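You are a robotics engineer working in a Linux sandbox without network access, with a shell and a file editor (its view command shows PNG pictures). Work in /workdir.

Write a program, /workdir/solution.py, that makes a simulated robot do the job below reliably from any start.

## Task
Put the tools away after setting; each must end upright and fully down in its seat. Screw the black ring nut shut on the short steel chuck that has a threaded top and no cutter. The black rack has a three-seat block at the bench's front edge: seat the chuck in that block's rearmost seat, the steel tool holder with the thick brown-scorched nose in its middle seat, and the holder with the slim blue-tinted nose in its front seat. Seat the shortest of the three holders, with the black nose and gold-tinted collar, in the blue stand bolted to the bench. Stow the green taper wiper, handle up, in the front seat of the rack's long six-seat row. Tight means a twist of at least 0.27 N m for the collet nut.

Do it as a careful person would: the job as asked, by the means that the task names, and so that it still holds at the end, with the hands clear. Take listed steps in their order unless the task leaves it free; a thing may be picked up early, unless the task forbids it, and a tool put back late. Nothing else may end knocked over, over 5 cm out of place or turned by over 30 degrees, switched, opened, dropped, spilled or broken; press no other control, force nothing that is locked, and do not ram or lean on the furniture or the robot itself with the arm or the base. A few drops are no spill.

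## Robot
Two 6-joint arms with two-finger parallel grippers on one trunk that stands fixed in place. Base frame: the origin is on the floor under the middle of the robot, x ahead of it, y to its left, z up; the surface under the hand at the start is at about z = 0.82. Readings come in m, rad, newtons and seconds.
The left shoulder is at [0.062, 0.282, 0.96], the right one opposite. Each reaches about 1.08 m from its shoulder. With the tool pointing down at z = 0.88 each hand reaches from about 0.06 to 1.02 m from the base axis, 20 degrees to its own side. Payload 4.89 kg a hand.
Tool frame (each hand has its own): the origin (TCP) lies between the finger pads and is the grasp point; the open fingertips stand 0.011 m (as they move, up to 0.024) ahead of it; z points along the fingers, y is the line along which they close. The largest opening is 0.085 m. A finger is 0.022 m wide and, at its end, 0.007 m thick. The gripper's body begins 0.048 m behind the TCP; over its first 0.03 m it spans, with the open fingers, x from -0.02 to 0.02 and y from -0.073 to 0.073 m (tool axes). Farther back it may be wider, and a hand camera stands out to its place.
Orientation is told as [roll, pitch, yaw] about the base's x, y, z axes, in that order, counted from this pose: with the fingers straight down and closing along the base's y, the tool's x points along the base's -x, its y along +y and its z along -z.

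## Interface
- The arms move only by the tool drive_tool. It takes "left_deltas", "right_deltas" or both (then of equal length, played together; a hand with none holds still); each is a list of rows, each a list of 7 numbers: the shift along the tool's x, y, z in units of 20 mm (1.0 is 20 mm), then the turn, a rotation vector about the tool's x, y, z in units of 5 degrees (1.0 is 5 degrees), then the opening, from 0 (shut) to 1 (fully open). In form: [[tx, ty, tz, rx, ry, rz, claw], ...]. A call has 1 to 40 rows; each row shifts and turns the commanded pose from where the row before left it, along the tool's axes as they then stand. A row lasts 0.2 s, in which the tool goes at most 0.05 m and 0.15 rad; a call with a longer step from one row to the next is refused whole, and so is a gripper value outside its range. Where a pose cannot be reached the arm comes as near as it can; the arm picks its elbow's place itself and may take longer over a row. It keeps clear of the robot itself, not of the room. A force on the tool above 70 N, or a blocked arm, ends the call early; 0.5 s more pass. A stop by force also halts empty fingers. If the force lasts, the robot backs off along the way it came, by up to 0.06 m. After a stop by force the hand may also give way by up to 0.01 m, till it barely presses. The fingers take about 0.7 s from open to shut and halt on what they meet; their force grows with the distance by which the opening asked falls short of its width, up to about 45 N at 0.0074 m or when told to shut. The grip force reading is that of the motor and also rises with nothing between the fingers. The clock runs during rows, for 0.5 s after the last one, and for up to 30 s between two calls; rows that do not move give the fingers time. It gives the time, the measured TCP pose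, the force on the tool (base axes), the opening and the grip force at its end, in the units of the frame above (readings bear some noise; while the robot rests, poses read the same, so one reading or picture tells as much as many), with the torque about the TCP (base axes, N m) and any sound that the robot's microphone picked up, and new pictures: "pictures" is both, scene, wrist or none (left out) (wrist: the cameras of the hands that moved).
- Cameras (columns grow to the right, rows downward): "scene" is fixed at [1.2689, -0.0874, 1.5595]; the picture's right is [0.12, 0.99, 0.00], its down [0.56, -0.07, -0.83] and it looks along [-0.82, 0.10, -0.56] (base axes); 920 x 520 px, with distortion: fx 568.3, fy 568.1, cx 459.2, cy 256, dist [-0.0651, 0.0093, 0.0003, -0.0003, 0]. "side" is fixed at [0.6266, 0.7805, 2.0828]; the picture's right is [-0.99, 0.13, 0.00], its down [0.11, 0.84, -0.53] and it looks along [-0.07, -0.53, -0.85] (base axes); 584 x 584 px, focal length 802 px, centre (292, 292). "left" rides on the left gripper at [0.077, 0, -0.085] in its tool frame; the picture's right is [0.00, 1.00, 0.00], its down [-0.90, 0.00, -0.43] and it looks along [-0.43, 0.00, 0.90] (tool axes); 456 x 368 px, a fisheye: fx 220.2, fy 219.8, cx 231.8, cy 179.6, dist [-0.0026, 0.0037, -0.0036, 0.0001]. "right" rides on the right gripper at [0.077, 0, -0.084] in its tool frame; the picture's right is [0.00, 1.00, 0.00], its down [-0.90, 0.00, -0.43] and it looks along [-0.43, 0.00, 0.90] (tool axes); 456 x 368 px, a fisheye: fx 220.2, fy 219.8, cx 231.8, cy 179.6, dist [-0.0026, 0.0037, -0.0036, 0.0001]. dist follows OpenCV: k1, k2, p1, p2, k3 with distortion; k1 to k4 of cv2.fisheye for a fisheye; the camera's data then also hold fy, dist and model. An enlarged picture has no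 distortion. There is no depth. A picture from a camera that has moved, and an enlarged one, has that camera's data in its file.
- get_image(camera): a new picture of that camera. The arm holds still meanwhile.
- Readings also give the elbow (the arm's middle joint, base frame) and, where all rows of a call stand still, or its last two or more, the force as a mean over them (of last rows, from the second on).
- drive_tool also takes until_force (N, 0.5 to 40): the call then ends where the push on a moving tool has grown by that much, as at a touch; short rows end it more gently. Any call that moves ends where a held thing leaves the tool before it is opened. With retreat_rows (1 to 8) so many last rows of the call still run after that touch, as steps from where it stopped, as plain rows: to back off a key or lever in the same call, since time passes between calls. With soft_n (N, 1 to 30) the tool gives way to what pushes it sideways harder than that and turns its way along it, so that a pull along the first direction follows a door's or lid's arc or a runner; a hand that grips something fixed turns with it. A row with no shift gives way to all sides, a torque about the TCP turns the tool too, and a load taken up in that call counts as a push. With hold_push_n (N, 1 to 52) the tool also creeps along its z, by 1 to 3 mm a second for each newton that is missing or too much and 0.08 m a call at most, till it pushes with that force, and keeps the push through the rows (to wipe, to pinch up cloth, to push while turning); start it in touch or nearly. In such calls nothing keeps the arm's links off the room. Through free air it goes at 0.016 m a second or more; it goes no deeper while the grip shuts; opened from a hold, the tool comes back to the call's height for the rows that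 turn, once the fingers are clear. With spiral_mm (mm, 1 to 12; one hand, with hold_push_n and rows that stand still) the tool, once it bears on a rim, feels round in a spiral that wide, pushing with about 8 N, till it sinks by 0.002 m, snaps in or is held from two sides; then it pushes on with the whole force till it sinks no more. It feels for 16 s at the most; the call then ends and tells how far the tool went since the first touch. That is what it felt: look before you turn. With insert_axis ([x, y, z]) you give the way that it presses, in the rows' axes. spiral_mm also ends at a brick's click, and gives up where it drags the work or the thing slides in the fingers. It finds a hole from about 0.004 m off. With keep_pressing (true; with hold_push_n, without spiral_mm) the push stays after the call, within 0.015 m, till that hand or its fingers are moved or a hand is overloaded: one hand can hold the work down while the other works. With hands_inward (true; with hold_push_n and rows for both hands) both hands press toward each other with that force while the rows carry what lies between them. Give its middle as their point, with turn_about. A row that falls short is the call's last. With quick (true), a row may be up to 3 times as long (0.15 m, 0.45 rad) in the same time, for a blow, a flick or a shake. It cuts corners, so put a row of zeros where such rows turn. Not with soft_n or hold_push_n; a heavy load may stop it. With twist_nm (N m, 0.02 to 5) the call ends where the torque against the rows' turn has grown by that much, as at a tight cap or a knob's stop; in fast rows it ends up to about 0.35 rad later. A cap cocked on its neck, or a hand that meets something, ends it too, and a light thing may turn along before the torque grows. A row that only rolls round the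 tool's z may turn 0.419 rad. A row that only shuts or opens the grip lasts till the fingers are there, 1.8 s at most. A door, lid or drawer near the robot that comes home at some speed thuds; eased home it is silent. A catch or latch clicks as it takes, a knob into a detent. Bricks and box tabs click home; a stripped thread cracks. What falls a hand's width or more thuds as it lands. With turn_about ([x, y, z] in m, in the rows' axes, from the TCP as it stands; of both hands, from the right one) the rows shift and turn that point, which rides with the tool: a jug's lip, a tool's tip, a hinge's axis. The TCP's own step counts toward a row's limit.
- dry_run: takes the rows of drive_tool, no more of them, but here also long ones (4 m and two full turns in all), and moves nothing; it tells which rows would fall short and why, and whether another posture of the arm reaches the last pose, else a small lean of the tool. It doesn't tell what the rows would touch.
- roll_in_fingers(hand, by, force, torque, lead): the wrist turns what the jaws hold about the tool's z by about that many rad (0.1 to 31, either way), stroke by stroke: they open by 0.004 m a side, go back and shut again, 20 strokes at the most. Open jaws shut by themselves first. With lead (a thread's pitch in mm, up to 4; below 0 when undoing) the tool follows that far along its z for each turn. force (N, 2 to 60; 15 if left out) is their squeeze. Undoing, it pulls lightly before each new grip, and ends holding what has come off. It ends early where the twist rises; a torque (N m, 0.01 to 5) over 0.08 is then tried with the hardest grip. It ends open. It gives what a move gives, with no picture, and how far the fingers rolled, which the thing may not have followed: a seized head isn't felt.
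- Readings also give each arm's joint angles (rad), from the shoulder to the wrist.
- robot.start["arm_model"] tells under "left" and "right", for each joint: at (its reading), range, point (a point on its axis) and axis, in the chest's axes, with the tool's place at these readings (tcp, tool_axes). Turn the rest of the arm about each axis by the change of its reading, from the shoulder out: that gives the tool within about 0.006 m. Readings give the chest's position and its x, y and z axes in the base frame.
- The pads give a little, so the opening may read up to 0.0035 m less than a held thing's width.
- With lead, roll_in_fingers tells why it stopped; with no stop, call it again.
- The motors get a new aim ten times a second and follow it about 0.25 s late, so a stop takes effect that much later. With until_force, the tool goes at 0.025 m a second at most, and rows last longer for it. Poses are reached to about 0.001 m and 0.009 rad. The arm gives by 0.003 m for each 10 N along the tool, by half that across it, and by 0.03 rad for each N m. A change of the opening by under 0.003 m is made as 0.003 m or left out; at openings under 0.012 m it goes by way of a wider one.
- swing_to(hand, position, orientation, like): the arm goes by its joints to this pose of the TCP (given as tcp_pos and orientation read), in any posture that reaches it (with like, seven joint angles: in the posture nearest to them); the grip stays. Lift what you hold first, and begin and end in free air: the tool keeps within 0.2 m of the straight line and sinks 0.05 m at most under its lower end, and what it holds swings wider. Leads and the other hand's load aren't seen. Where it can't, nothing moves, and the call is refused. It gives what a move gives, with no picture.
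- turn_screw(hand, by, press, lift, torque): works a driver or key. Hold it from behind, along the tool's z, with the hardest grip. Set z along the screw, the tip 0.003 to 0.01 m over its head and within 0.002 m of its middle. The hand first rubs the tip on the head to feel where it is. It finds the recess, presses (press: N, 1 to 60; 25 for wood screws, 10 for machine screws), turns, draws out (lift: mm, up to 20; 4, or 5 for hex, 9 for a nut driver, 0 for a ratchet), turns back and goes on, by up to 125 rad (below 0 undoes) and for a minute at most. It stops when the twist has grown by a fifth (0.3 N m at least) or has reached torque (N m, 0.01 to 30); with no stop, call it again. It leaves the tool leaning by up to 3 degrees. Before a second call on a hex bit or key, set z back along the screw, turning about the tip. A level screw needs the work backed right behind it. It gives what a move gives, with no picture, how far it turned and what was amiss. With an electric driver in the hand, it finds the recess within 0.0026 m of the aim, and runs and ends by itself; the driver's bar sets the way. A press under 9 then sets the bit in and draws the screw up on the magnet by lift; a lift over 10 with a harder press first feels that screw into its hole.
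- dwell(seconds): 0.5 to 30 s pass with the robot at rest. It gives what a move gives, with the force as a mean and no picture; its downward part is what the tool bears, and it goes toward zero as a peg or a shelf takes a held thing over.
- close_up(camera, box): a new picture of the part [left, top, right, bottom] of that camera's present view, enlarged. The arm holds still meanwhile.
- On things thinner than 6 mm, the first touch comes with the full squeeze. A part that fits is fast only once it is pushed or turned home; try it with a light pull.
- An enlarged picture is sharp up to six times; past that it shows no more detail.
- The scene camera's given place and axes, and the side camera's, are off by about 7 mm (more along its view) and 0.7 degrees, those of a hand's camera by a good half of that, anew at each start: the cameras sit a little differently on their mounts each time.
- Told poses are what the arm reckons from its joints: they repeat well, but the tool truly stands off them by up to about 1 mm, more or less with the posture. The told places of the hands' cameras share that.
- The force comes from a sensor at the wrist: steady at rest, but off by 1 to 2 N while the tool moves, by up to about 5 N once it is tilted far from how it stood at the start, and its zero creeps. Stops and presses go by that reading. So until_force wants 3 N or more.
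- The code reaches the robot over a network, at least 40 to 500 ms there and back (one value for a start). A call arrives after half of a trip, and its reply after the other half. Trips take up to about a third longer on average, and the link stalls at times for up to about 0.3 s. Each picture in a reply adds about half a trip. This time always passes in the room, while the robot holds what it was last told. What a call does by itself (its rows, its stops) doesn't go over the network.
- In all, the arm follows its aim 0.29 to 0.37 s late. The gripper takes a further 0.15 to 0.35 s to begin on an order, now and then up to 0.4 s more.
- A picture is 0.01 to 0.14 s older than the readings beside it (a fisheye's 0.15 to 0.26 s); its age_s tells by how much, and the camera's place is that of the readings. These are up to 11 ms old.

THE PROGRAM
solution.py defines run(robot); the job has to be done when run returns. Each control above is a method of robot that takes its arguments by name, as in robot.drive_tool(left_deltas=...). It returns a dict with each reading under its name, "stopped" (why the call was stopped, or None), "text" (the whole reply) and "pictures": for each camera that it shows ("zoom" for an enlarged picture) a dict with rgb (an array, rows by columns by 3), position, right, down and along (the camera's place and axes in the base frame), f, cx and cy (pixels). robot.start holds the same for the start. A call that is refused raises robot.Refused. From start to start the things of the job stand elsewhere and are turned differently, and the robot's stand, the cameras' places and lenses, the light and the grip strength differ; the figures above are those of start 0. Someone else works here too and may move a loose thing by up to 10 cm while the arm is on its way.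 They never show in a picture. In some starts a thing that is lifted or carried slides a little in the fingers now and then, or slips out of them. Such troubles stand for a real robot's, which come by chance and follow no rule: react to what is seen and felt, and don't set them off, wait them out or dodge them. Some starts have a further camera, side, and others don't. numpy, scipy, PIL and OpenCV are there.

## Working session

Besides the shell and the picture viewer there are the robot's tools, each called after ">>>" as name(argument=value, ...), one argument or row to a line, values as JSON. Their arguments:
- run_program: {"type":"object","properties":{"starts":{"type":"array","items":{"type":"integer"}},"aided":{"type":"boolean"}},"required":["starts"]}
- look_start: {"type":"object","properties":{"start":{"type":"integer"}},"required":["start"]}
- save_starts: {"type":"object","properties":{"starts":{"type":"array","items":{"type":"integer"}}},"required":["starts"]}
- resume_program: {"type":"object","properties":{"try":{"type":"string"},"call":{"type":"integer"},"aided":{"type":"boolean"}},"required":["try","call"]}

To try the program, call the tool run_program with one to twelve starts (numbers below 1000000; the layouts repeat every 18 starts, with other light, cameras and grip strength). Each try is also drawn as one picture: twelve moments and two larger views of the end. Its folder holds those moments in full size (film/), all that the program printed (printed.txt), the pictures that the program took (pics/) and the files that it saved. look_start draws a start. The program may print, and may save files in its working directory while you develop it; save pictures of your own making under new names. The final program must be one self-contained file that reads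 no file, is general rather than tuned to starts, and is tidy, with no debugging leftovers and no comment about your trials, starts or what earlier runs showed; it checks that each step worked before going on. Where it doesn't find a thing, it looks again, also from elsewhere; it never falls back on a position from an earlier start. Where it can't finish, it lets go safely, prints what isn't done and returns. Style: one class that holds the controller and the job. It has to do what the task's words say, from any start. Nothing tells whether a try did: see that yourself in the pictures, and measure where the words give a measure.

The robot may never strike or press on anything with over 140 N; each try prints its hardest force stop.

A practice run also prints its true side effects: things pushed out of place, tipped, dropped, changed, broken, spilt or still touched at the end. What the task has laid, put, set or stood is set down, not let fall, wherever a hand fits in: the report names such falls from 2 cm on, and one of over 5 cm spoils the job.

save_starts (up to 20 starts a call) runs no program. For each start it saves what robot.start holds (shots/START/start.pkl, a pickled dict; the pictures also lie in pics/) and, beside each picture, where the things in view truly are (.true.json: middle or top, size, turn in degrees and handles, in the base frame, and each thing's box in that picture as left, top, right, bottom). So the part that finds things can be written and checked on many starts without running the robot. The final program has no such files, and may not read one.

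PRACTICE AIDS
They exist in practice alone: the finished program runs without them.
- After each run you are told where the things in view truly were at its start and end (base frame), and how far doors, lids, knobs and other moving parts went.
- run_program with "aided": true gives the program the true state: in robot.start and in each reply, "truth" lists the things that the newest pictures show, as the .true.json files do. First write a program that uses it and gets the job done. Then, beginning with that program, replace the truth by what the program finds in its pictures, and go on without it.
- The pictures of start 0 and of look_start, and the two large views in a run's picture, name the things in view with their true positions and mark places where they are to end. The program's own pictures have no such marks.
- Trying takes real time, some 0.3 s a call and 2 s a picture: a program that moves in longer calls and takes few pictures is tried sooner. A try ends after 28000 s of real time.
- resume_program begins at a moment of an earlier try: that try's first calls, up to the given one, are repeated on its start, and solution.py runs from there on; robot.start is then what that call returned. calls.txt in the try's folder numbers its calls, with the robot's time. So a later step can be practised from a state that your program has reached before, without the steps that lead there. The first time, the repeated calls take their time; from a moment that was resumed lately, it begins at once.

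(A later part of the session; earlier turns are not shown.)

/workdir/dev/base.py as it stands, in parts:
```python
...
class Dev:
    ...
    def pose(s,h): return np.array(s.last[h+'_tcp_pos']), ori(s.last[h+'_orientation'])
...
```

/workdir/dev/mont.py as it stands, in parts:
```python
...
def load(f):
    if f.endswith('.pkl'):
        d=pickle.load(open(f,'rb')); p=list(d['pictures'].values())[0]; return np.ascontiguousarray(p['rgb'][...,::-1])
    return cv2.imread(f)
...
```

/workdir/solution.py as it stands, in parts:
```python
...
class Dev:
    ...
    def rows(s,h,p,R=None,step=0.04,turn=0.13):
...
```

View /workdir/tmp/m.png

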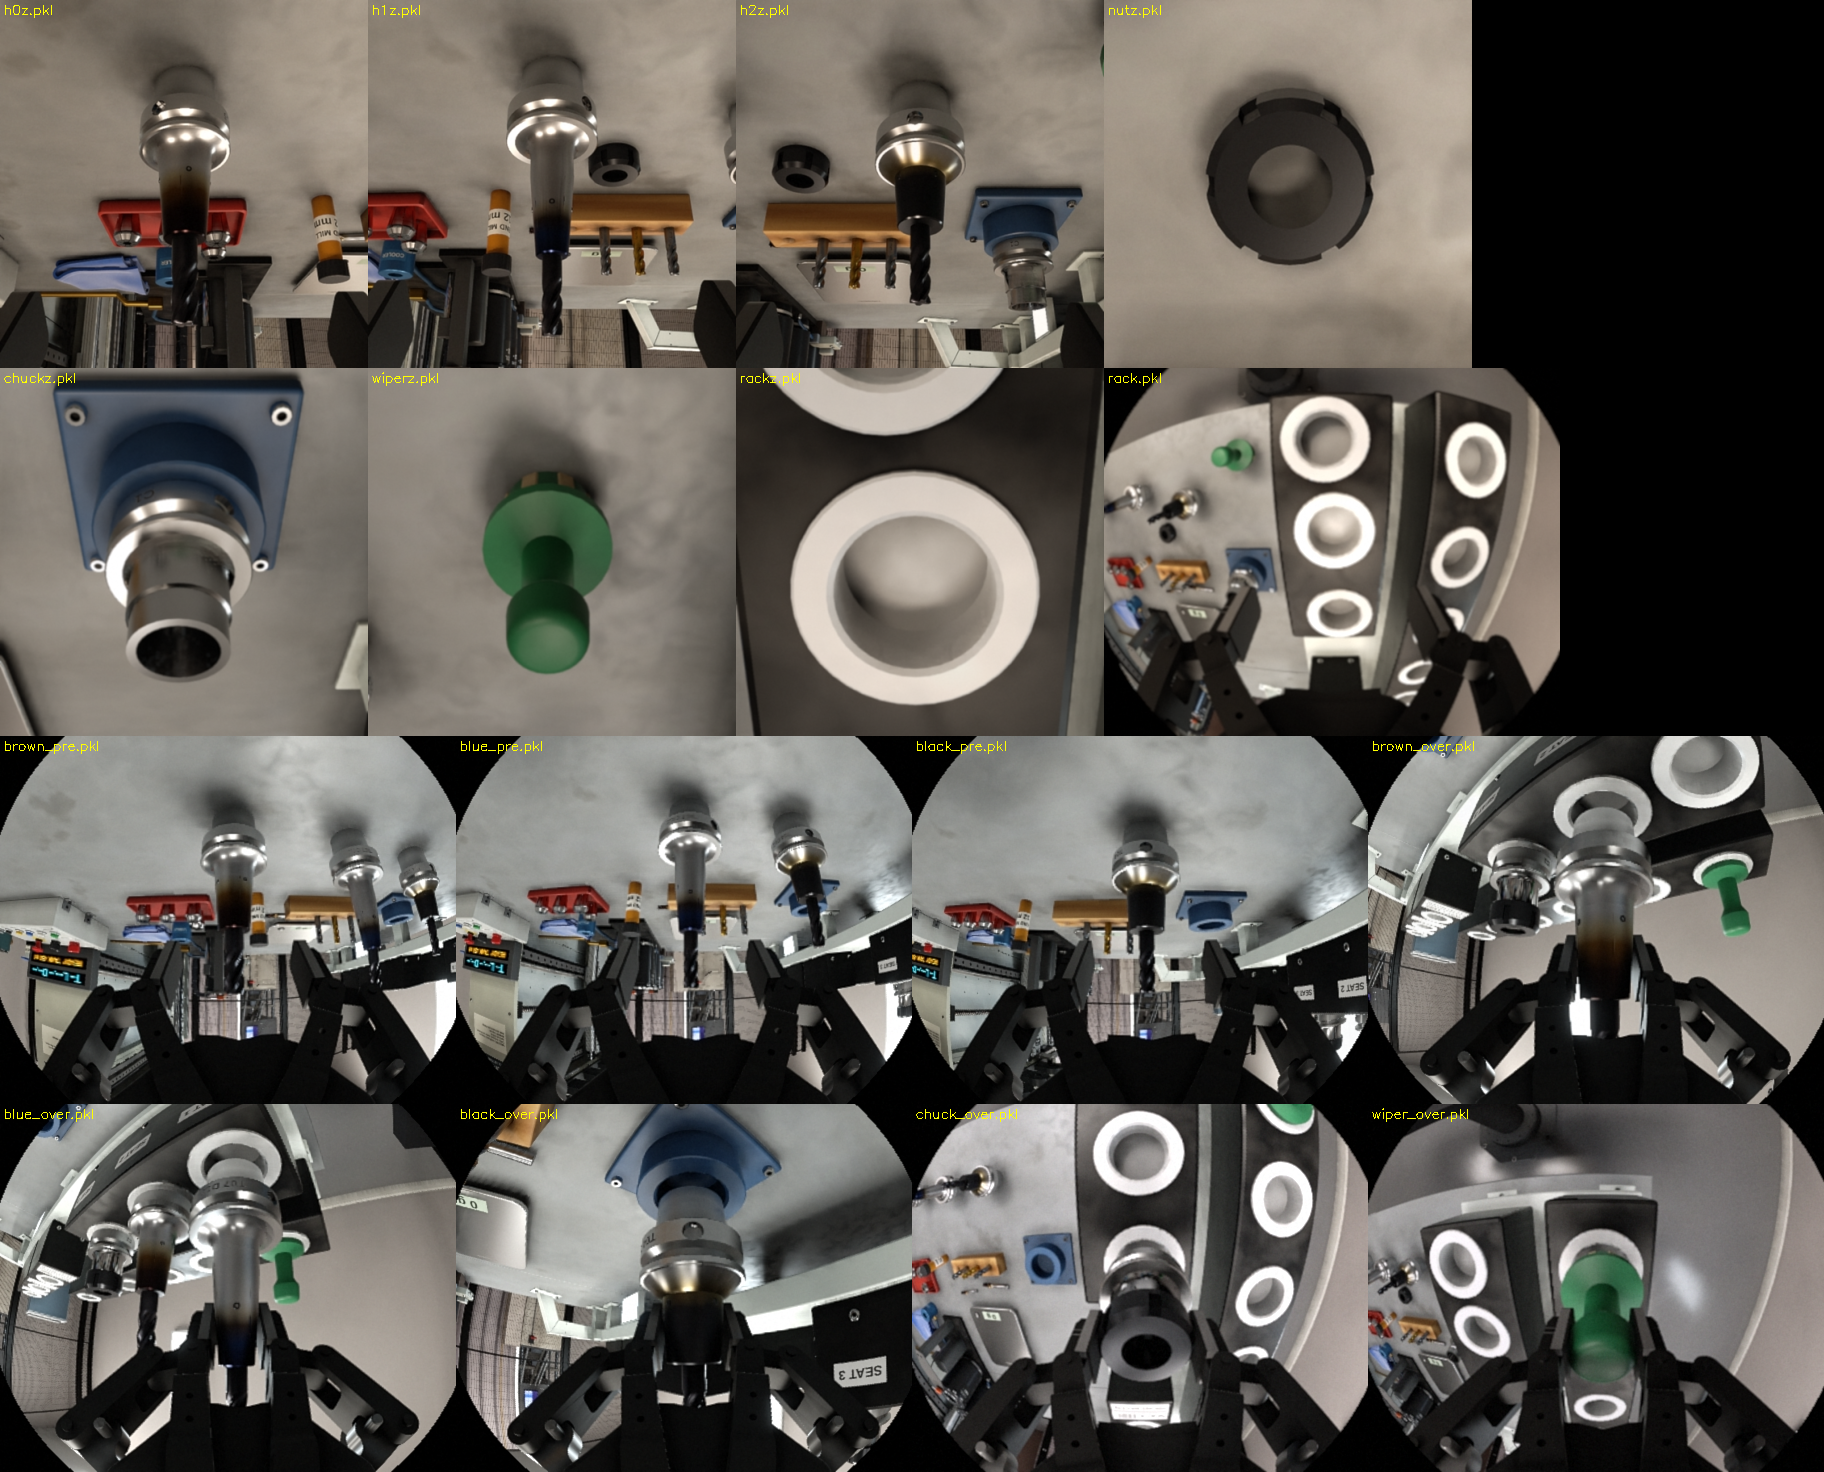

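```bash
cd /workdir; for s in 1 2 3 4 5 6; do echo == $s; grep -E "^grip" runs/006_start$s/printed.txt | sed -E 's/.*gap/gap/' | tr '\n' ';' | cut -c1-400; echo; done; sed -n '/CARRY brown/,$p' runs/006_start6/printed.txt | sed -E "s/ F \[/ F[/" | cut -c1-200 | head -70
```

```text
== 1
gap 0.0333 33.3  ;gap 0.0675 0.0  ;gap 0.0493 33.7  ;gap 0.064 0.1  ;gap 0.0496 33.5  ;gap 0.064 0.0  ;gap 0.0496 33.7  ;gap 0.064 0.1  ;gap 0.0488 33.5  ;gap 0.0643 0.0  ;gap 0.0483 33.9  ;gap 0.0688 0.0  ;gap 0.0323 33.8  ;gap 0.0675 0.0  ;gap 0.0253 33.7  ;gap 0.068 0.1  ;gap 0.0347 33.4  ;gap 0.068 0.0  ;

== 2
gap 0.0333 22.1  ;gap 0.068 0.0  ;gap 0.0492 22.0  ;

== 3
gap 0.0333 31.0  ;gap 0.0688 0.0  ;gap 0.0493 30.8  ;gap 0.0637 0.1  ;gap 0.0493 30.7  ;gap 0.0637 0.0  ;gap 0.0493 30.5  ;gap 0.0637 0.1  ;gap 0.0496 30.5  ;gap 0.064 0.0  ;gap 0.0493 30.5  ;gap 0.0685 0.1  ;gap 0.0323 30.9  ;gap 0.0678 0.0  ;gap 0.0253 30.1  ;gap 0.0678 0.1  ;gap 0.0346 31.1  ;gap 0.0675 0.1  ;

== 4
gap 0.0332 36.3  ;gap 0.0689 0.0  ;gap 0.0491 36.1  ;gap 0.0637 0.1  ;gap 0.0491 36.8  ;gap 0.0645 0.0  ;gap 0.0491 36.7  ;gap 0.0637 0.0  ;gap 0.0497 36.6  ;gap 0.064 0.0  ;gap 0.0489 36.9  ;gap 0.068 0.1  ;gap 0.0321 35.4  ;gap 0.0683 0.0  ;gap 0.0248 37.1  ;gap 0.068 0.1  ;gap 0.0335 36.9  ;gap 0.0683 0.1  ;

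== 5
gap 0.0333 43.8  ;gap 0.0685 0.0  ;gap 0.0493 43.3  ;gap 0.064 0.0  ;gap 0.0483 43.1  ;gap 0.064 0.1  ;gap 0.0496 43.3  ;gap 0.0643 0.0  ;gap 0.0486 43.7  ;gap 0.0643 0.1  ;gap 0.0496 42.8  ;gap 0.0678 0.0  ;gap 0.032 44.2  ;gap 0.0678 0.1  ;gap 0.0253 43.7  ;gap 0.0688 0.1  ;gap 0.0346 42.9  ;gap 0.0678 0.1  ;

== 6
gap 0.0331 21.1  ;gap 0.0681 0.2  ;gap 0.0492 20.5  ;gap 0.0639 0.1  ;gap 0.0483 20.9  ;gap 0.0639 0.0  ;gap 0.0497 21.0  ;gap 0.0637 0.0  ;gap 0.0497 21.3  ;gap 0.0644 0.1  ;gap 0.0499 20.4  ;gap 0.0683 0.1  ;gap 0.032 21.1  ;gap 0.0688 0.1  ;gap 0.0253 20.5  ;gap 0.0683 0.0  ;gap 0.034 20.5  ;gap 0.0681 0.0  ;

CARRY brown
move r t 110.0 [0.5604, -0.3715, 0.9451] [-0.3  0.5 -1. ] [0.002, -0.78, 0.005] F[-0.7, -1.6, -10.9] T [0.1, 0.01, 0.14] gap 0.0304 20.4  
move r t 112.1 [0.5581, -0.3722, 1.1739] [-2.6 -0.2  0.9] [0.0, -0.789, 0.007] F[-0.5, -2.0, -11.9] T [0.16, -0.18, 0.19] gap 0.0299 20.6  
move r t 117.0 [0.5994, 0.2583, 1.1744] [ 2.2 -0.5  1.4] [0.002, -0.786, 0.896] F[-0.7, -0.3, -11.3] T [0.04, -0.13, -0.06] gap 0.0292 21.3  
move r t 118.8 [0.5965, 0.2597, 1.1537] [-0.7  0.9 -0.3] [0.002, -0.786, 0.904] F[-0.4, -0.4, -10.7] T [-0.02, -0.06, -0.01] gap 0.0292 20.6  
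move r t 119.9 [0.5978, 0.2581, 1.1539] [ 0.6 -0.7 -0.1] [0.001, -0.784, 0.895] F[-0.6, -0.4, -11.0] T [-0.01, -0.08, -0.04] gap 0.0292 20.6  
     T brown [0.596, 0.257, 1.124] [0.063, 0.063, 0.174] -120.0 3 [1.035, 1.213]
     T collet nut [0.705, 0.266, 1.103] [0.05, 0.05, 0.022] -122.0 0 [1.092, 1.114]
move r t 122.8 [0.5976, 0.2592, 1.1271] [ 0.4  0.4 28.1] [0.0, -0.791, 0.895] F[1.1, 0.7, -7.6] T [0.07, -0.17, -0.04] gap 0.0292 21.0 stopped in row 11 (right hand): the force on the tool changed by 
grip r t 124.3 [0.5969, 0.2586, 1.1272]  [0.002, -0.784, 0.895] F[-1.0, -0.7, -0.1] T [0.03, -0.14, -0.05] gap 0.0688 0.1  
move r t 125.7 [0.5574, 0.2093, 1.1907] [ 0.1  0.4 -0.2] [0.002, -0.785, 0.894] F[-0.5, -0.6, -0.2] T [0.03, -0.07, -0.02] gap 0.0688 0.0  
move r t 128.7 [0.5086, 0.0592, 1.1996] [ 1.2 -0.1 -0.4] [-0.002, -0.787, 0.009] F[0.0, -1.5, 0.0] T [0.11, -0.03, 0.16] gap 0.0688 0.0  
move r t 130.8 [0.4389, -0.1668, 1.081] [-1.7  0.2 -0.4] [0.0, -0.789, 0.0] F[0.0, -1.7, 0.4] T [0.12, 0.02, 0.16] gap 0.0688 0.1  
move r t 132.4 [0.5256, -0.1673, 0.9973] [ 0.2 -0.3  0.7] [-0.002, -0.78, -0.002] F[-0.5, -1.9, -0.1] T [0.14, -0.1, 0.2] gap 0.0688 0.1  
     T brown [0.599, 0.261, 1.095] [0.063, 0.063, 0.174] -120.0 0 [1.008, 1.182]
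move r t 134.1 [0.5794, -0.1673, 0.9424] [ 0.2 -0.3 -0.4] [0.004, -0.784, -0.007] F[-0.6, -1.7, 0.2] T [0.11, -0.07, 0.18] gap 0.0688 0.0  
grip r t 136.1 [0.5791, -0.1673, 0.9425]  [0.005, -0.784, -0.007] F[-0.6, -2.0, 0.4] T [0.12, -0.04, 0.15] gap 0.0253 20.5  
CARRY blue
move r t 137.2 [0.5784, -0.1675, 0.9619] [-0.7 -0.2 -0.6] [0.004, -0.782, -0.005] F[-0.3, -1.7, -9.8] T [0.14, -0.06, 0.16] gap 0.0253 20.7  
move r t 139.1 [0.5774, -0.1671, 1.1906] [-1.7  0.2  0.6] [0.002, -0.791, -0.005] F[-0.1, -2.1, -9.8] T [0.17, -0.02, 0.2] gap 0.0248 21.0  
move r t 142.9 [0.5107, 0.2498, 1.191] [ 0.3 -0.9  1. ] [0.0, -0.785, 0.977] F[-0.4, -0.5, -10.2] T [0.01, -0.06, -0.02] gap 0.0248 20.9  
move r t 143.9 [0.5103, 0.2509, 1.1712] [-0.1  0.2  0.2] [0.0, -0.783, 0.986] F[-0.9, -0.5, -9.3] T [-0.06, -0.05, -0.05] gap 0.0248 21.1  
     T blue [0.512, 0.254, 1.14] [0.063, 0.063, 0.185] 37.0 5 [1.044, 1.235]
move r t 145.6 [0.5103, 0.2503, 1.1666] [-0.1 -0.4 50.6] [0.0, -0.783, 0.986] F[-0.4, -1.0, -6.0] T [-0.04, -0.03, -0.03] gap 0.0237 21.1 stopped in row 5 (right hand): the force on the tool changed b
grip r t 147.2 [0.5105, 0.2505, 1.1669]  [-0.001, -0.785, 0.988] F[-1.5, -0.9, 1.0] T [-0.01, -0.12, -0.07] gap 0.0683 0.0  
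move r t 149.4 [0.4748, 0.1987, 1.2301] [-0.6  1.3 -0.5] [0.0, -0.785, 0.988] F[-0.2, -0.2, -0.2] T [0.02, -0.05, -0.01] gap 0.0683 0.1  
move r t 151.9 [0.4238, 0.0492, 1.1998] [-1.   0.5 -0.2] [0.003, -0.784, -0.007] F[0.1, -1.8, 0.0] T [0.13, -0.01, 0.18] gap 0.0683 0.1  
move r t 153.7 [0.4154, -0.0674, 1.0478] [ 0.8 -0.4  0.4] [-0.002, -0.787, 0.003] F[-0.1, -1.6, 0.5] T [0.1, 0.01, 0.18] gap 0.0683 0.0  
move r t 155.0 [0.4988, -0.0671, 0.9619] [-0.6 -0.1 -0.7] [-0.007, -0.782, 0.003] F[-0.2, -1.8, 0.3] T [0.14, -0.01, 0.2] gap 0.0683 0.0  
     T blue [0.512, 0.254, 1.1] [0.063, 0.063, 0.185] 29.0 0 [1.008, 1.193]
move r t 156.8 [0.5531, -0.0665, 0.9094] [-0.1  0.5  0.6] [0.002, -0.787, -0.003] F[-0.2, -1.9, -0.5] T [0.14, -0.11, 0.19] gap 0.0683 0.2  
grip r t 159.0 [0.5534, -0.0672, 0.9103]  [0.009, -0.791, -0.005] F[0.2, -3.0, 2.5] T [0.17, -0.08, 0.3] gap 0.034 20.5  
CARRY black
move r t 159.9 [0.554, -0.0669, 0.9272] [ 0.6  0.3 -3.1] [0.007, -0.786, -0.005] F[0.3, -1.9, -9.2] T [0.16, 0.05, 0.19] gap 0.034 20.1  
move r t 161.4 [0.5524, -0.0667, 1.088] [-1.   0.5  2. ] [0.007, -0.787, -0.007] F[-0.2, -1.6, -9.7] T [0.11, 0.0, 0.16] gap 0.034 20.5  
move r t 163.6 [0.7674, 0.0682, 1.0852] [-0.3 -0.2 -0.8] [-0.007, -0.78, 0.612] F[-0.7, -1.3, -9.6] T [0.07, -0.06, 0.04] gap 0.0336 19.6  
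move r t 165.1 [0.7683, 0.0697, 0.9628] [0.6 1.3 0.8] [0.005, -0.794, 0.604] F[-0.4, -1.3, -0.2] T [0.1, -0.08, 0.1] gap 0.0012 2.0 stopped in row 4 (right hand): the held thing left the tool; the com
move r t 166.0 [0.7672, 0.0691, 0.9615] [-0.5  0.7 -0.5] [0.003, -0.784, 0.604] F[-0.4, -1.2, 0.0] T [0.08, -0.06, 0.08] gap 0.0 16.5  
     T black [0.9, -0.056, 0.856] [0.063, 0.063, 0.154] -13.0 84 [0.805, 0.906]
move r t 169.8 [0.7688, 0.0678, 0.9075] [ 1.1 -0.6  0.5] [0.003, -0.784, 0.604] F[-0.3, -1.1, 0.0] T [0.06, -0.06, 0.08] gap 0.0 16.5  
grip r t 171.5 [0.7688, 0.0678, 0.9074]  [0.003, -0.784, 0.604] F[-0.3, -1.2, 0.1] T [0.07, -0.05, 0.09] gap 0.0681 0.0  
move r t 172.9 [0.7166, 0.0322, 0.9711] [-0.   0.7 -0. ] [0.005, -0.785, 0.604] F[-0.5, -1.1, -0.4] T [0.09, -0.1, 0.06] gap 0.0681 0.0  
move r t 175.0 [0.6653, -0.1175, 1.2005] [-1.3  0.3  0.5] [0.002, -0.784, -0.004] F[-0.6, -2.0, -0.2] T [0.15, -0.09, 0.18] gap 0.0681 0.0  
move r t 178.3 [0.3495, -0.4483, 1.2499] [-0.5  1.7 -0.1] [0.0, -0.007, -0.003] F[0.7, 0.2, 0.5] T [-0.04, 0.11, 0.0] gap 0.0681 0.0  
```

```bash
cd /workdir; cat dev/e6.py; cat tmp/rect.py; python - <<'E'
import json,glob
for s in range(18):
    T={}
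    for f in glob.glob(f'shots/{s}/pics/*.true.json'):
        for t in json.load(open(f))['things']:
            n=t['name']
            if n=='tool holder': n={0.174:'brown',0.185:'blue',0.154:'black'}[max(t['size'])]
            T[n]=t.get('centre',t.get('top'))[:2]
    import pickle
    st=pickle.load(open(f'shots/{s}/start.pkl','rb'))
    print(s,'S',T['assembly stand'],'br',T['brown'],'bl',T['blue'],'bk',T['black'],'w',T['taper wiper'],'n',T.get('collet nut'),'L',st['left_tcp_pos'],'R',st['right_tcp_pos'])
E
```

```text
def run(robot):
    d=Dev(robot); h='right'; d.claw[h]=0
    sc=robot.get_image(camera='scene')['pictures']['scene']
    p,R=d.pose(h)
    u,v=project(sc,p+[0.03,0,0.0])
    for i in range(9):
        d.move(h,p+[0,0,0.02*(i+1)])
        rep=robot.close_up(camera='scene',box=[int(u-110),int(v-90),int(u+110),int(v+110)]); d.save(f'z{i}',rep)
        print([(t['centre'],t['tilt']) for t in rep['truth'] if max(t['size'])==0.185])
        if d.last['stopped'] or d.last['right_finger_gap']<0.005: break
import sys; sys.path.insert(0,'dev')
from base import *
import glob
R='runs/002_start0/'
for f in sorted(glob.glob(R+'*.pkl')):
    d=pickle.load(open(f,'rb'))
    for h,c in d['pictures'].items():
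        if h in('left','right'):
            l=d['_last']; T=ori(l[h+'_orientation']); print(f,h,np.round(T.T@(c['position']-l[h+'_tcp_pos'])*1000,1),np.round(T.T@c['along'],4),np.round(T.T@c['right'],4), [k for k in d if k!='_last'])
for s in range(18):
    l=pickle.load(open(f'shots/{s}/start.pkl','rb'))
    o=[]
    for h in('left','right'):
        c=l['pictures'][h];T=ori(l[h+'_orientation']); o+=[np.round(T.T@(c['position']-l[h+'_tcp_pos'])*1000,1),np.round(T.T@c['right'],3),c['cx'],c['cy']]
    print(s,*o)
out=[]
for n,P in (('h0z',(0.523,-0.378)),('h1z',(0.513,-0.161)),('h2z',(0.546,0.008)),('chuckz',(0.72,0.12)),('wiperz',(0.467,0.138))):
    c=pickle.load(open(R+n+'.pkl','rb'))['pictures']['zoom']
    k=4
    yy,zz=np.meshgrid(np.arange(-45*k,45*k)/k/1000,np.arange(200*k,-15*k,-1)/k/1000)
    Q=np.stack([0*yy+P[0],yy+P[1],zz+0.82],-1); uv=project(c,Q).astype('f')
    im=cv2.remap(c['rgb'],uv[...,0],uv[...,1],cv2.INTER_CUBIC)
    im=(255*(im/255)**0.6).astype('u1')
    for z in range(0,200,10):
        cv2.line(im,(0,(200-z)*k),(20,(200-z)*k),(255,255,0),1); cv2.putText(im,str(z),(22,(200-z)*k+4),0,0.4,(255,255,0))
    for y in range(-40,41,10): cv2.line(im,((45+y)*k,0),((45+y)*k,15),(255,255,0),1)
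    out.append(im)
cv2.imwrite('tmp/m.png',np.hstack(out)[...,::-1])
0 S [0.72, 0.12] br [0.523, -0.378] bl [0.513, -0.161] bk [0.546, 0.008] w [0.467, 0.138] n None L [0.3755, 0.2889, 1.3128] R [0.3805, -0.0752, 1.278]
1 S [0.72, 0.02] br [0.523, -0.465] bl [0.506, -0.244] bk [0.495, -0.11] w [0.615, 0.004] n None L [0.3677, 0.1243, 1.2754] R [0.3653, -0.1305, 1.3051]
2 S [0.82, 0.12] br [0.612, -0.263] bl [0.621, -0.135] bk [0.614, -0.022] w [0.654, 0.13] n None L [0.4193, 0.2216, 1.251] R [0.3683, -0.1221, 1.2618]
3 S [0.72, 0.12] br [0.509, -0.265] bl [0.526, -0.122] bk [0.535, 0.003] w [0.576, 0.123] n None L [0.4573, 0.3243, 1.2535] R [0.3784, -0.0865, 1.2563]
4 S [0.77, 0.07] br [0.57, -0.419] bl [0.559, -0.175] bk [0.562, -0.079] w [0.537, 0.096] n None L [0.3421, 0.1829, 1.2995] R [0.4431, -0.1685, 1.2562]
5 S [0.77, 0.07] br [0.557, -0.393] bl [0.585, -0.175] bk [0.599, -0.079] w [0.539, 0.07] n None L [0.3318, 0.2013, 1.3162] R [0.4415, -0.1752, 1.2244]
6 S [0.77, 0.07] br [0.563, -0.372] bl [0.582, -0.167] bk [0.556, -0.067] w [0.545, 0.037] n [0.67, -0.15] L [0.3545, 0.158, 1.2825] R [0.4562, -0.1306, 1.1979]
7 S [0.77, 0.07] br [0.581, -0.404] bl [0.575, -0.2] bk [0.619, -0.048] w [0.455, 0.042] n [0.67, -0.15] L [0.497, 0.2596, 1.2208] R [0.5265, -0.1923, 1.1976]
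8 S [0.77, 0.07] br [0.582, -0.286] bl [0.57, -0.17] bk [0.576, -0.076] w [0.505, 0.082] n None L [0.4145, 0.2306, 1.2611] R [0.3767, -0.0926, 1.2481]
9 S [0.77, 0.07] br [0.585, -0.357] bl [0.584, -0.159] bk [0.611, -0.04] w [0.566, 0.076] n [0.67, -0.15] L [0.4866, 0.2791, 1.2393] R [0.4623, -0.107, 1.198]
10 S [0.77, 0.07] br [0.574, -0.359] bl [0.572, -0.183] bk [0.62, -0.049] w [0.472, 0.047] n None L [0.3407, 0.1843, 1.3095] R [0.3578, -0.149, 1.2674]
11 S [0.77, 0.07] br [0.57, -0.405] bl [0.569, -0.158] bk [0.527, -0.043] w [0.626, 0.04] n None L [0.4926, 0.2678, 1.2403] R [0.4357, -0.1861, 1.2518]
12 S [0.72, 0.02] br [0.545, -0.413] bl [0.534, -0.239] bk [0.518, -0.129] w [0.562, 0.041] n None L [0.4289, 0.2032, 1.2662] R [0.4492, -0.1514, 1.248]
13 S [0.72, 0.12] br [0.532, -0.368] bl [0.519, -0.125] bk [0.561, 0.0] w [0.435, 0.091] n [0.62, -0.1] L [0.3906, 0.2693, 1.2809] R [0.4521, -0.1447, 1.2271]
14 S [0.72, 0.07] br [0.513, -0.399] bl [0.505, -0.195] bk [0.542, -0.061] w [0.423, 0.074] n None L [0.5056, 0.2427, 1.2291] R [0.3626, -0.1383, 1.3168]
15 S [0.72, 0.07] br [0.531, -0.422] bl [0.521, -0.184] bk [0.53, -0.06] w [0.485, 0.068] n [0.62, -0.15] L [0.3562, 0.1546, 1.2837] R [0.4423, -0.1707, 1.2185]
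16 S [0.77, 0.07] br [0.579, -0.354] bl [0.561, -0.153] bk [0.582, -0.048] w [0.631, 0.092] n None L [0.4674, 0.3104, 1.2298] R [0.3743, -0.1025, 1.2499]
17 S [0.77, 0.02] br [0.593, -0.328] bl [0.59, -0.2] bk [0.545, -0.092] w [0.655, -0.036] n None L [0.4206, 0.2191, 1.2562] R [0.3718, -0.1108, 1.292]
```

```bash
mkdir -p /workdir/src; cd /workdir; cat > src/a_head.py <<'E'
"""Screws the collet nut onto the chuck and puts the chuck, three tool holders and the taper wiper away."""
from itertools import product
from types import SimpleNamespace

import cv2
import numpy as np
from scipy.spatial import cKDTree
from scipy.spatial.transform import Rotation

HANDS = ('left', 'right')
UP = np.array([0., 0., 1.])
DEG = np.pi / 180
MAX_GAP = 0.085
BENCH = 0.82
RACK_TOP = BENCH + 0.2125
E
cat > src/b_kin.py <<'E'


# ---------------------------------------------------------------- poses and the robot's shape
# A pose is [x, y, z, roll, pitch, yaw], as the robot reads it.

def unit(v):
    return v / (np.linalg.norm(v, axis=-1, keepdims=True) + 1e-12)


def wrap(angle):
    return (angle + np.pi) % (2 * np.pi) - np.pi


def heading(angle):
    return np.stack([np.cos(angle), np.sin(angle), 0 * angle], -1)


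def tool_pose(point, yaw, tilt=0.):
    """The fingers point down, leaning forward along the yaw by the tilt, with the camera behind them."""
    return np.array([*point, 0., -tilt, yaw])


def tool_axes(pose):
    return Rotation.from_euler('xyz', pose[..., 3:]).as_matrix() * [-1, 1, -1]


def pose_of(point, axes):
    return np.array([*point, *Rotation.from_matrix(axes * [-1, 1, -1]).as_euler('xyz')])


def shifted(pose, by):
    return pose + [*by, 0, 0, 0]


def backed(pose, distance):
    return shifted(pose, -distance * tool_axes(pose)[:, 2])


def chain(a, b, count):
    return np.linspace(np.asarray(a, float), np.asarray(b, float), count)


def hand_spheres(gap):
    """Spheres [x, y, z, radius] in the tool frame that cover the gripper, its camera and the wrist."""
    out = gap / 2
    knuckle = -0.077 + np.sqrt(0.0666 ** 2 - (out + 0.0125) ** 2)
    joint = np.array([0, out + 0.0257, knuckle, 0.011])
    finger = np.vstack([
        chain([0.007, out + 0.004, knuckle + 0.017, 0.004], [0.007, out + 0.004, knuckle + 0.047, 0.004], 4),
        chain([0.005, out + 0.011, knuckle + 0.016, 0.008], joint, 2),
        chain(joint, [0, 0.06, knuckle - 0.047, 0.011], 3)[1:],
        chain([0.012, 0.013, -0.077, 0.007], [0.012, out + 0.0257, knuckle, 0.007], 4)])
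    finger = np.vstack([finger, finger[finger[:, 0] > 0] * [-1, 1, 1, 1]])
    return np.vstack([finger, finger * [1, -1, 1, 1],
                      chain([0, 0, -0.1, 0.0375], [0, 0, -0.27, 0.044], 7),
                      chain([-0.038, 0, -0.092, 0.02], [-0.038, 0, -0.108, 0.02], 2),
                      chain([0.082, 0, -0.096, 0.022], [0.045, 0, -0.12, 0.016], 3)])


def arm_of(model, chest):
    """Base point, side and link lengths of an arm, from the robot's model of it."""
    point = np.array(model['point'])
    normal = np.array(model['axis'][1])

    def span(i, j):
        return np.linalg.norm(np.cross(point[j] - point[i], normal))

    offset = (point[6] - point[0]) @ normal
    return SimpleNamespace(base=point[0] + chest, offset=offset, shoulder=(point[1] - point[0]) @ normal,
                           upper=span(1, 3), fore=span(3, 4), wrist=span(5, 6),
                           hand=np.linalg.norm(np.subtract(model['tcp'], point[5]) @ np.array(model['tool_axes'])[2]))


def posture(arm, poses):
    """For each pose: the arm's azimuth, how far it is from its limits (m, below 0 beyond), and spheres on its links."""
    axes = tool_axes(poses)
    centre = poses[:, :3] - arm.hand * axes[:, :, 2]
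    out = centre - arm.base
    radius = np.maximum(np.hypot(out[:, 0], out[:, 1]), 0.15)
    azimuth = np.arctan2(out[:, 1], out[:, 0]) - np.arcsin(arm.offset / radius)
    normal = heading(azimuth + np.pi / 2)
    back = unit(np.cross(normal, axes[:, :, 2]))
    inner = centre + arm.wrist * back
    wrist = inner - arm.offset * normal
    reach = np.linalg.norm(wrist - arm.base, axis=1)
    along = unit(wrist - arm.base)
    ahead = (arm.upper ** 2 - arm.fore ** 2 + reach ** 2) / (2 * reach)
    aside = np.sqrt(np.maximum(arm.upper ** 2 - ahead ** 2, 0))
    elbow = arm.base + ahead[:, None] * along + aside[:, None] * np.cross(along, normal)
    roll = np.arccos(np.clip((back * axes[:, :, 0]).sum(1), -1, 1))
    spare = np.min([arm.upper + arm.fore - 0.004 - reach, reach - 0.2, radius - 0.22, (2.98 - roll) * 0.1], axis=0)
    links = [(elbow + arm.shoulder * normal, elbow, 0.065, 3), (elbow, wrist, 0.048, 9),
             (wrist, inner, 0.05, 4), (inner + 0.015 * back, centre, 0.048, 3)]
    spheres = [np.pad(chain(a, b, count), ((0, 0), (0, 0), (0, 1)), constant_values=size)
               for a, b, size, count in links]
    return azimuth, spare, np.vstack(spheres).transpose(1, 0, 2)


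def between(a, b, step, turn, ease=False):
    """Poses from a (left out) to b, at most a step and a turn apart; with ease they start and end slowly."""
    count = max(np.linalg.norm(b[:3] - a[:3]) / step, np.abs(b[3:] - a[3:]).sum() / turn, 1e-6)
    weights = np.ones(int(np.ceil(count)))
    if ease and count > 0.5:
        ramp = np.arange(1, len(weights) + 3)
        weights = np.minimum(np.minimum(ramp, ramp[::-1]), 3)
    return a + (np.cumsum(weights) / weights.sum())[:, None] * (b - a)


def rows_of(poses, claw):
    """The rows of drive_tool that lead from the first pose through the others."""
    axes = tool_axes(poses)
    shift = np.einsum('nij,ni->nj', axes[:-1], np.diff(poses[:, :3], axis=0))
    turn = Rotation.from_matrix(axes[:-1].transpose(0, 2, 1) @ axes[1:]).as_rotvec(degrees=True)
    return np.c_[shift / 0.02, turn / 5, np.full(len(shift), claw)].tolist()
E
cat > tmp/t1.py <<'E'
import pickle,glob
exec(open('src/a_head.py').read()+open('src/b_kin.py').read())
st=pickle.load(open('shots/0/start.pkl','rb'))
arms={h:arm_of(st['arm_model'][h],np.array(st['chest position'])) for h in HANDS}
print(arms)
for f in glob.glob('runs/006_start3/*.pkl'):
    l=pickle.load(open(f,'rb'))['_last']
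    for h in HANDS:
        P=np.array([[*l[h+'_tcp_pos'],*l[h+'_orientation']]])
        az,sp,S=posture(arms[h],P)
        print(h,np.round(az,3),np.round(sp,3),np.round(S[0,2,:3]-l[h+'_elbow'],3),l[h+'_joint angles'])
E
python tmp/t1.py
```

```text
{'left': namespace(base=array([0.0599, 0.42  , 0.96  ]), offset=np.float64(-0.13400603999999997), shoulder=np.float64(-0.13800048), upper=np.float64(0.4249581654394377), fore=np.float64(0.39196929322349805), wrist=np.float64(0.14148882831529877), hand=np.float64(0.24211992)), 'right': namespace(base=array([ 0.0599, -0.42  ,  0.96  ]), offset=np.float64(0.13401607), shoulder=np.float64(0.13794238999999997), upper=np.float64(0.42502490456825254), fore=np.float64(0.3920072385493033), wrist=np.float64(0.14140203726722472), hand=np.float64(0.24199139000000006))}
left [0.672] [0.137] [-0.031 -0.016 -0.011] [-0.67, -0.25, 0.0, 1.279, 1.026, 1.574, -0.675]
right [0.763] [0.168] [ 0.003 -0.007  0.   ] [0.763, 0.304, 0.0, 2.103, 3.032, 2.077, 0.6]
left [0.672] [0.137] [-0.031 -0.016 -0.011] [-0.67, -0.25, 0.0, 1.279, 1.026, 1.574, -0.675]
right [0.855] [0.205] [-0.007 -0.02   0.009] [0.855, 0.443, 0.0, 1.312, 2.534, 1.419, -0.148]
left [0.416] [0.191] [-0.04  -0.01  -0.012] [-0.415, -0.246, 0.0, 1.792, 1.55, 1.573, -0.412]
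right [-0.581] [0.072] [-0.031  0.011 -0.019] [-0.583, -0.489, 0.0, 1.646, 1.157, 1.571, -0.581]
left [0.67] [0.138] [-0.031 -0.016 -0.01 ] [-0.67, -0.25, 0.0, 1.279, 1.026, 1.574, -0.675]
right [0.788] [0.164] [-0.01  -0.019  0.013] [0.787, 0.581, 0.0, 1.14, 2.492, 1.431, -0.138]
left [0.672] [0.137] [-0.031 -0.016 -0.011] [-0.67, -0.25, 0.0, 1.279, 1.026, 1.574, -0.675]
right [0.092] [-0.037] [ 0.013 -0.006  0.003] [0.093, -0.223, 0.0, 2.646, 3.208, 1.635, 0.063]
left [0.672] [0.137] [-0.031 -0.016 -0.011] [-0.67, -0.25, 0.0, 1.279, 1.026, 1.574, -0.675]
right [0.537] [0.077] [ 0.003 -0.006 -0.   ] [0.538, 0.024, 0.0, 2.351, 3.081, 1.941, 0.401]
left [0.671] [0.137] [-0.031 -0.016 -0.011] [-0.67, -0.25, 0.0, 1.279, 1.026, 1.574, -0.675]
right [0.488] [0.243] [ 0.    -0.008  0.003] [0.487, 0.696, 0.0, 1.482, 2.955, 1.433, -0.141]
left [0.053] [0.193] [-0.042  0.005  0.008] [-0.052, 0.227, 0.0, 1.299, 1.531, 1.571, -0.049]
right [-0.581] [0.072] [-0.031  0.011 -0.019] [-0.581, -0.489, 0.0, 1.646, 1.157, 1.571, -0.581]
```

```bash
cd /workdir; python - <<'E'
s=open('src/b_kin.py').read()
old=s[s.index("def arm_of"):s.index("def posture")]
new='''def arm_of(model, chest):
    """Base point, sideways offsets and link lengths of an arm, from the robot's model of it."""
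    point, axis = np.array(model['point']), np.array(model['axis'])
    return SimpleNamespace(
        base=point[0] + chest, shoulder=(point[1] - point[0]) @ axis[1], offset=(point[6] - point[0]) @ axis[1],
        upper=np.linalg.norm(np.cross(point[3] - point[1], axis[1])),
        fore=np.linalg.norm(np.cross(point[4] - point[3], axis[1])),
        wrist=abs((point[6] - point[5]) @ axis[5]), hand=abs((model['tcp'] - point[5]) @ axis[6]))


'''
s=s.replace(old,new).replace("reach - 0.2, radius - 0.22,","reach - 0.14, radius - 0.18,")
open('src/b_kin.py','w').write(s)
E
python tmp/t1.py | cut -c1-60
```

```text
{'left': namespace(base=array([0.0599, 0.42  , 0.96  ]), sho
left [0.672] [0.157] [-0.004  0.006 -0.   ] [-0.67, -0.25, 0
right [0.763] [0.238] [ 0.005 -0.005 -0.   ] [0.763, 0.304, 
left [0.672] [0.157] [-0.004  0.006 -0.   ] [-0.67, -0.25, 0
right [0.855] [0.165] [ 0.006 -0.004 -0.   ] [0.855, 0.443, 
left [0.416] [0.231] [-0.003  0.006  0.   ] [-0.415, -0.246,
right [-0.581] [0.112] [-0.004 -0.006  0.   ] [-0.583, -0.48
left [0.67] [0.157] [-0.004  0.006  0.   ] [-0.67, -0.25, 0.
right [0.788] [0.125] [ 0.005 -0.004  0.   ] [0.787, 0.581, 
left [0.672] [0.157] [-0.004  0.006 -0.   ] [-0.67, -0.25, 0
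right [0.092] [0.063] [ 0.001 -0.007  0.   ] [0.093, -0.223,
left [0.672] [0.157] [-0.004  0.006 -0.   ] [-0.67, -0.25, 0
right [0.537] [0.177] [ 0.004 -0.006 -0.   ] [0.538, 0.024, 
left [0.671] [0.157] [-0.004  0.006 -0.   ] [-0.67, -0.25, 0
right [0.488] [0.209] [ 0.004 -0.006 -0.   ] [0.487, 0.696, 
left [0.053] [0.162] [-0.     0.007  0.   ] [-0.052, 0.227, 
right [-0.581] [0.112] [-0.004 -0.007  0.   ] [-0.581, -0.48
```

```bash
cd /workdir; cat > dev/collect.py <<'E'

import pickle
LENS=np.array([0.077,0,-0.085])
def aim(target,dist,yaw,tilt,lean=12*DEG):
    R=tool_axes(tool_pose([0,0,0],yaw,tilt))
    return tool_pose(np.array(target)-R@(LENS+dist*np.array([-np.sin(lean),0,np.cos(lean)])),yaw,tilt)
KIND={0.174:'brown',0.185:'blue',0.154:'black'}
NAMES={'collet nut':'nut','collet chuck':'chuck','taper wiper':'wiper','assembly stand':'stand'}
class C:
    def __init__(s,robot):
        s.r=robot; s.state=robot.start; s.claw=dict(left=1.,right=1.); s.T={}; s.out=[]
        s.arms={h:arm_of(s.state['arm_model'][h],np.array(s.state['chest position'])) for h in HANDS}; s.note(s.state)
    def note(s,rep):
        for t in rep['truth']:
            n=t['name']; n=KIND.get(max(t['size']),n) if n=='tool holder' else NAMES.get(n,n)
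            s.T[n]=t
    def at(s,n,z): t=s.T[n]; return np.array([*t.get('centre',t.get('top'))[:2],z])
    def unw(s,h,p):
        az=posture(s.arms[h],p[None])[0][0]; return np.r_[p[:5],az+wrap(p[5]-az)]
    def pose(s,h): return s.unw(h,np.array([*s.state[h+'_tcp_pos'],*s.state[h+'_orientation']]))
    def go(s,h,goal,step=0.042,turn=0.135):
        a=s.pose(h); goal=s.unw(h,goal)
        P=np.vstack([a,between(a,goal,step,turn,True),goal,goal]); rows=rows_of(P,s.claw[h])
        for i in range(0,len(rows),40): s.state=s.r.drive_tool(**{h+'_deltas':rows[i:i+40]})
        e=s.pose(h)-goal
        if s.state['stopped'] or np.abs(e[:3]).max()>0.005 or np.abs(e[3:]).max()>0.03: print('OFF',h,np.round(goal,2),np.round(e,3),s.state['stopped'])
    def look(s,h,tag,zoom=None):
        if zoom: rep=s.r.close_up(camera=h,box=zoom); pic=rep['pictures']['zoom']
        else: rep=s.r.get_image(camera=h); pic=rep['pictures'][h]
        s.note(rep); s.out.append(dict(tag=tag,hand=h,pic=pic,pose=s.pose(h),gap=s.state[h+'_finger_gap'],T=dict(s.T)))
    def view(s,h,target,dist,dyaw,tilt,tag,zoom=None):
        b=s.arms[h].base; d=target-b; az=np.arctan2(d[1],d[0])
        p=aim(target,dist,az+dyaw*DEG,tilt*DEG)
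        for i in range(30):
            if posture(s.arms[h],p[None])[1][0]>0.02: break
            p=shifted(p,-0.02*heading(az))
        s.go(h,p); s.look(h,tag)
        if zoom: s.look(h,tag+'z',zoom)
    def park(s,h): s.go(h,tool_pose([0.40,0.52,1.33] if h=='left' else [0.35,-0.45,1.25],0))
    def dump(s): pickle.dump(s.out,open('views.pkl','wb'))
def run(robot):
    c=C(robot)
    for h in HANDS: c.out.append(dict(tag='start',hand=h,pic=robot.start['pictures'][h],pose=c.pose(h),gap=0.085,T=dict(c.T)))
    c.park('right')
    for a,t,d in ((0,0,.3),(-110,0,.24),(-60,30,.28),(0,40,.25),(50,-20,.28),(120,0,.24)): c.view('left',c.at('rack seat 2',RACK_TOP),d,a,t,'cal')
    S=c.at('stand',0.93)
    for a,t,d in ((90,10,.3),(20,0,.2),(-20,25,.2)): c.view('left',S,d,a,t,'chuck')
    c.park('left')
    for a,t,d in ((0,30,.3),(-110,0,.26),(-60,25,.26),(0,45,.25),(50,10,.28),(120,0,.26)): c.view('right',c.at('rack seat 1',RACK_TOP),d,a,t,'cal')
    for x,y,z,t in ((-0.08,-0.03,1.22,0),(-0.08,-0.25,1.22,0),(-0.08,-0.47,1.22,0),(-0.33,-0.4,1.2,20),(-0.33,-0.1,1.2,20)):
        c.go('right',tool_pose([S[0]+x,S[1]+y,z],0,t*DEG)); c.look('right','survey')
    for n in ('wiper','black','blue','brown','nut'):
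        if n not in c.T: continue
        for a,t in ((-50,20),(30,20)): c.view('right',c.at(n,0.89),0.3,a,t,n)
    c.park('right'); c.dump(); print('done',c.state['clock'])
E
cat src/a_head.py src/b_kin.py dev/collect.py > solution.py
```

```text
(no output)
```

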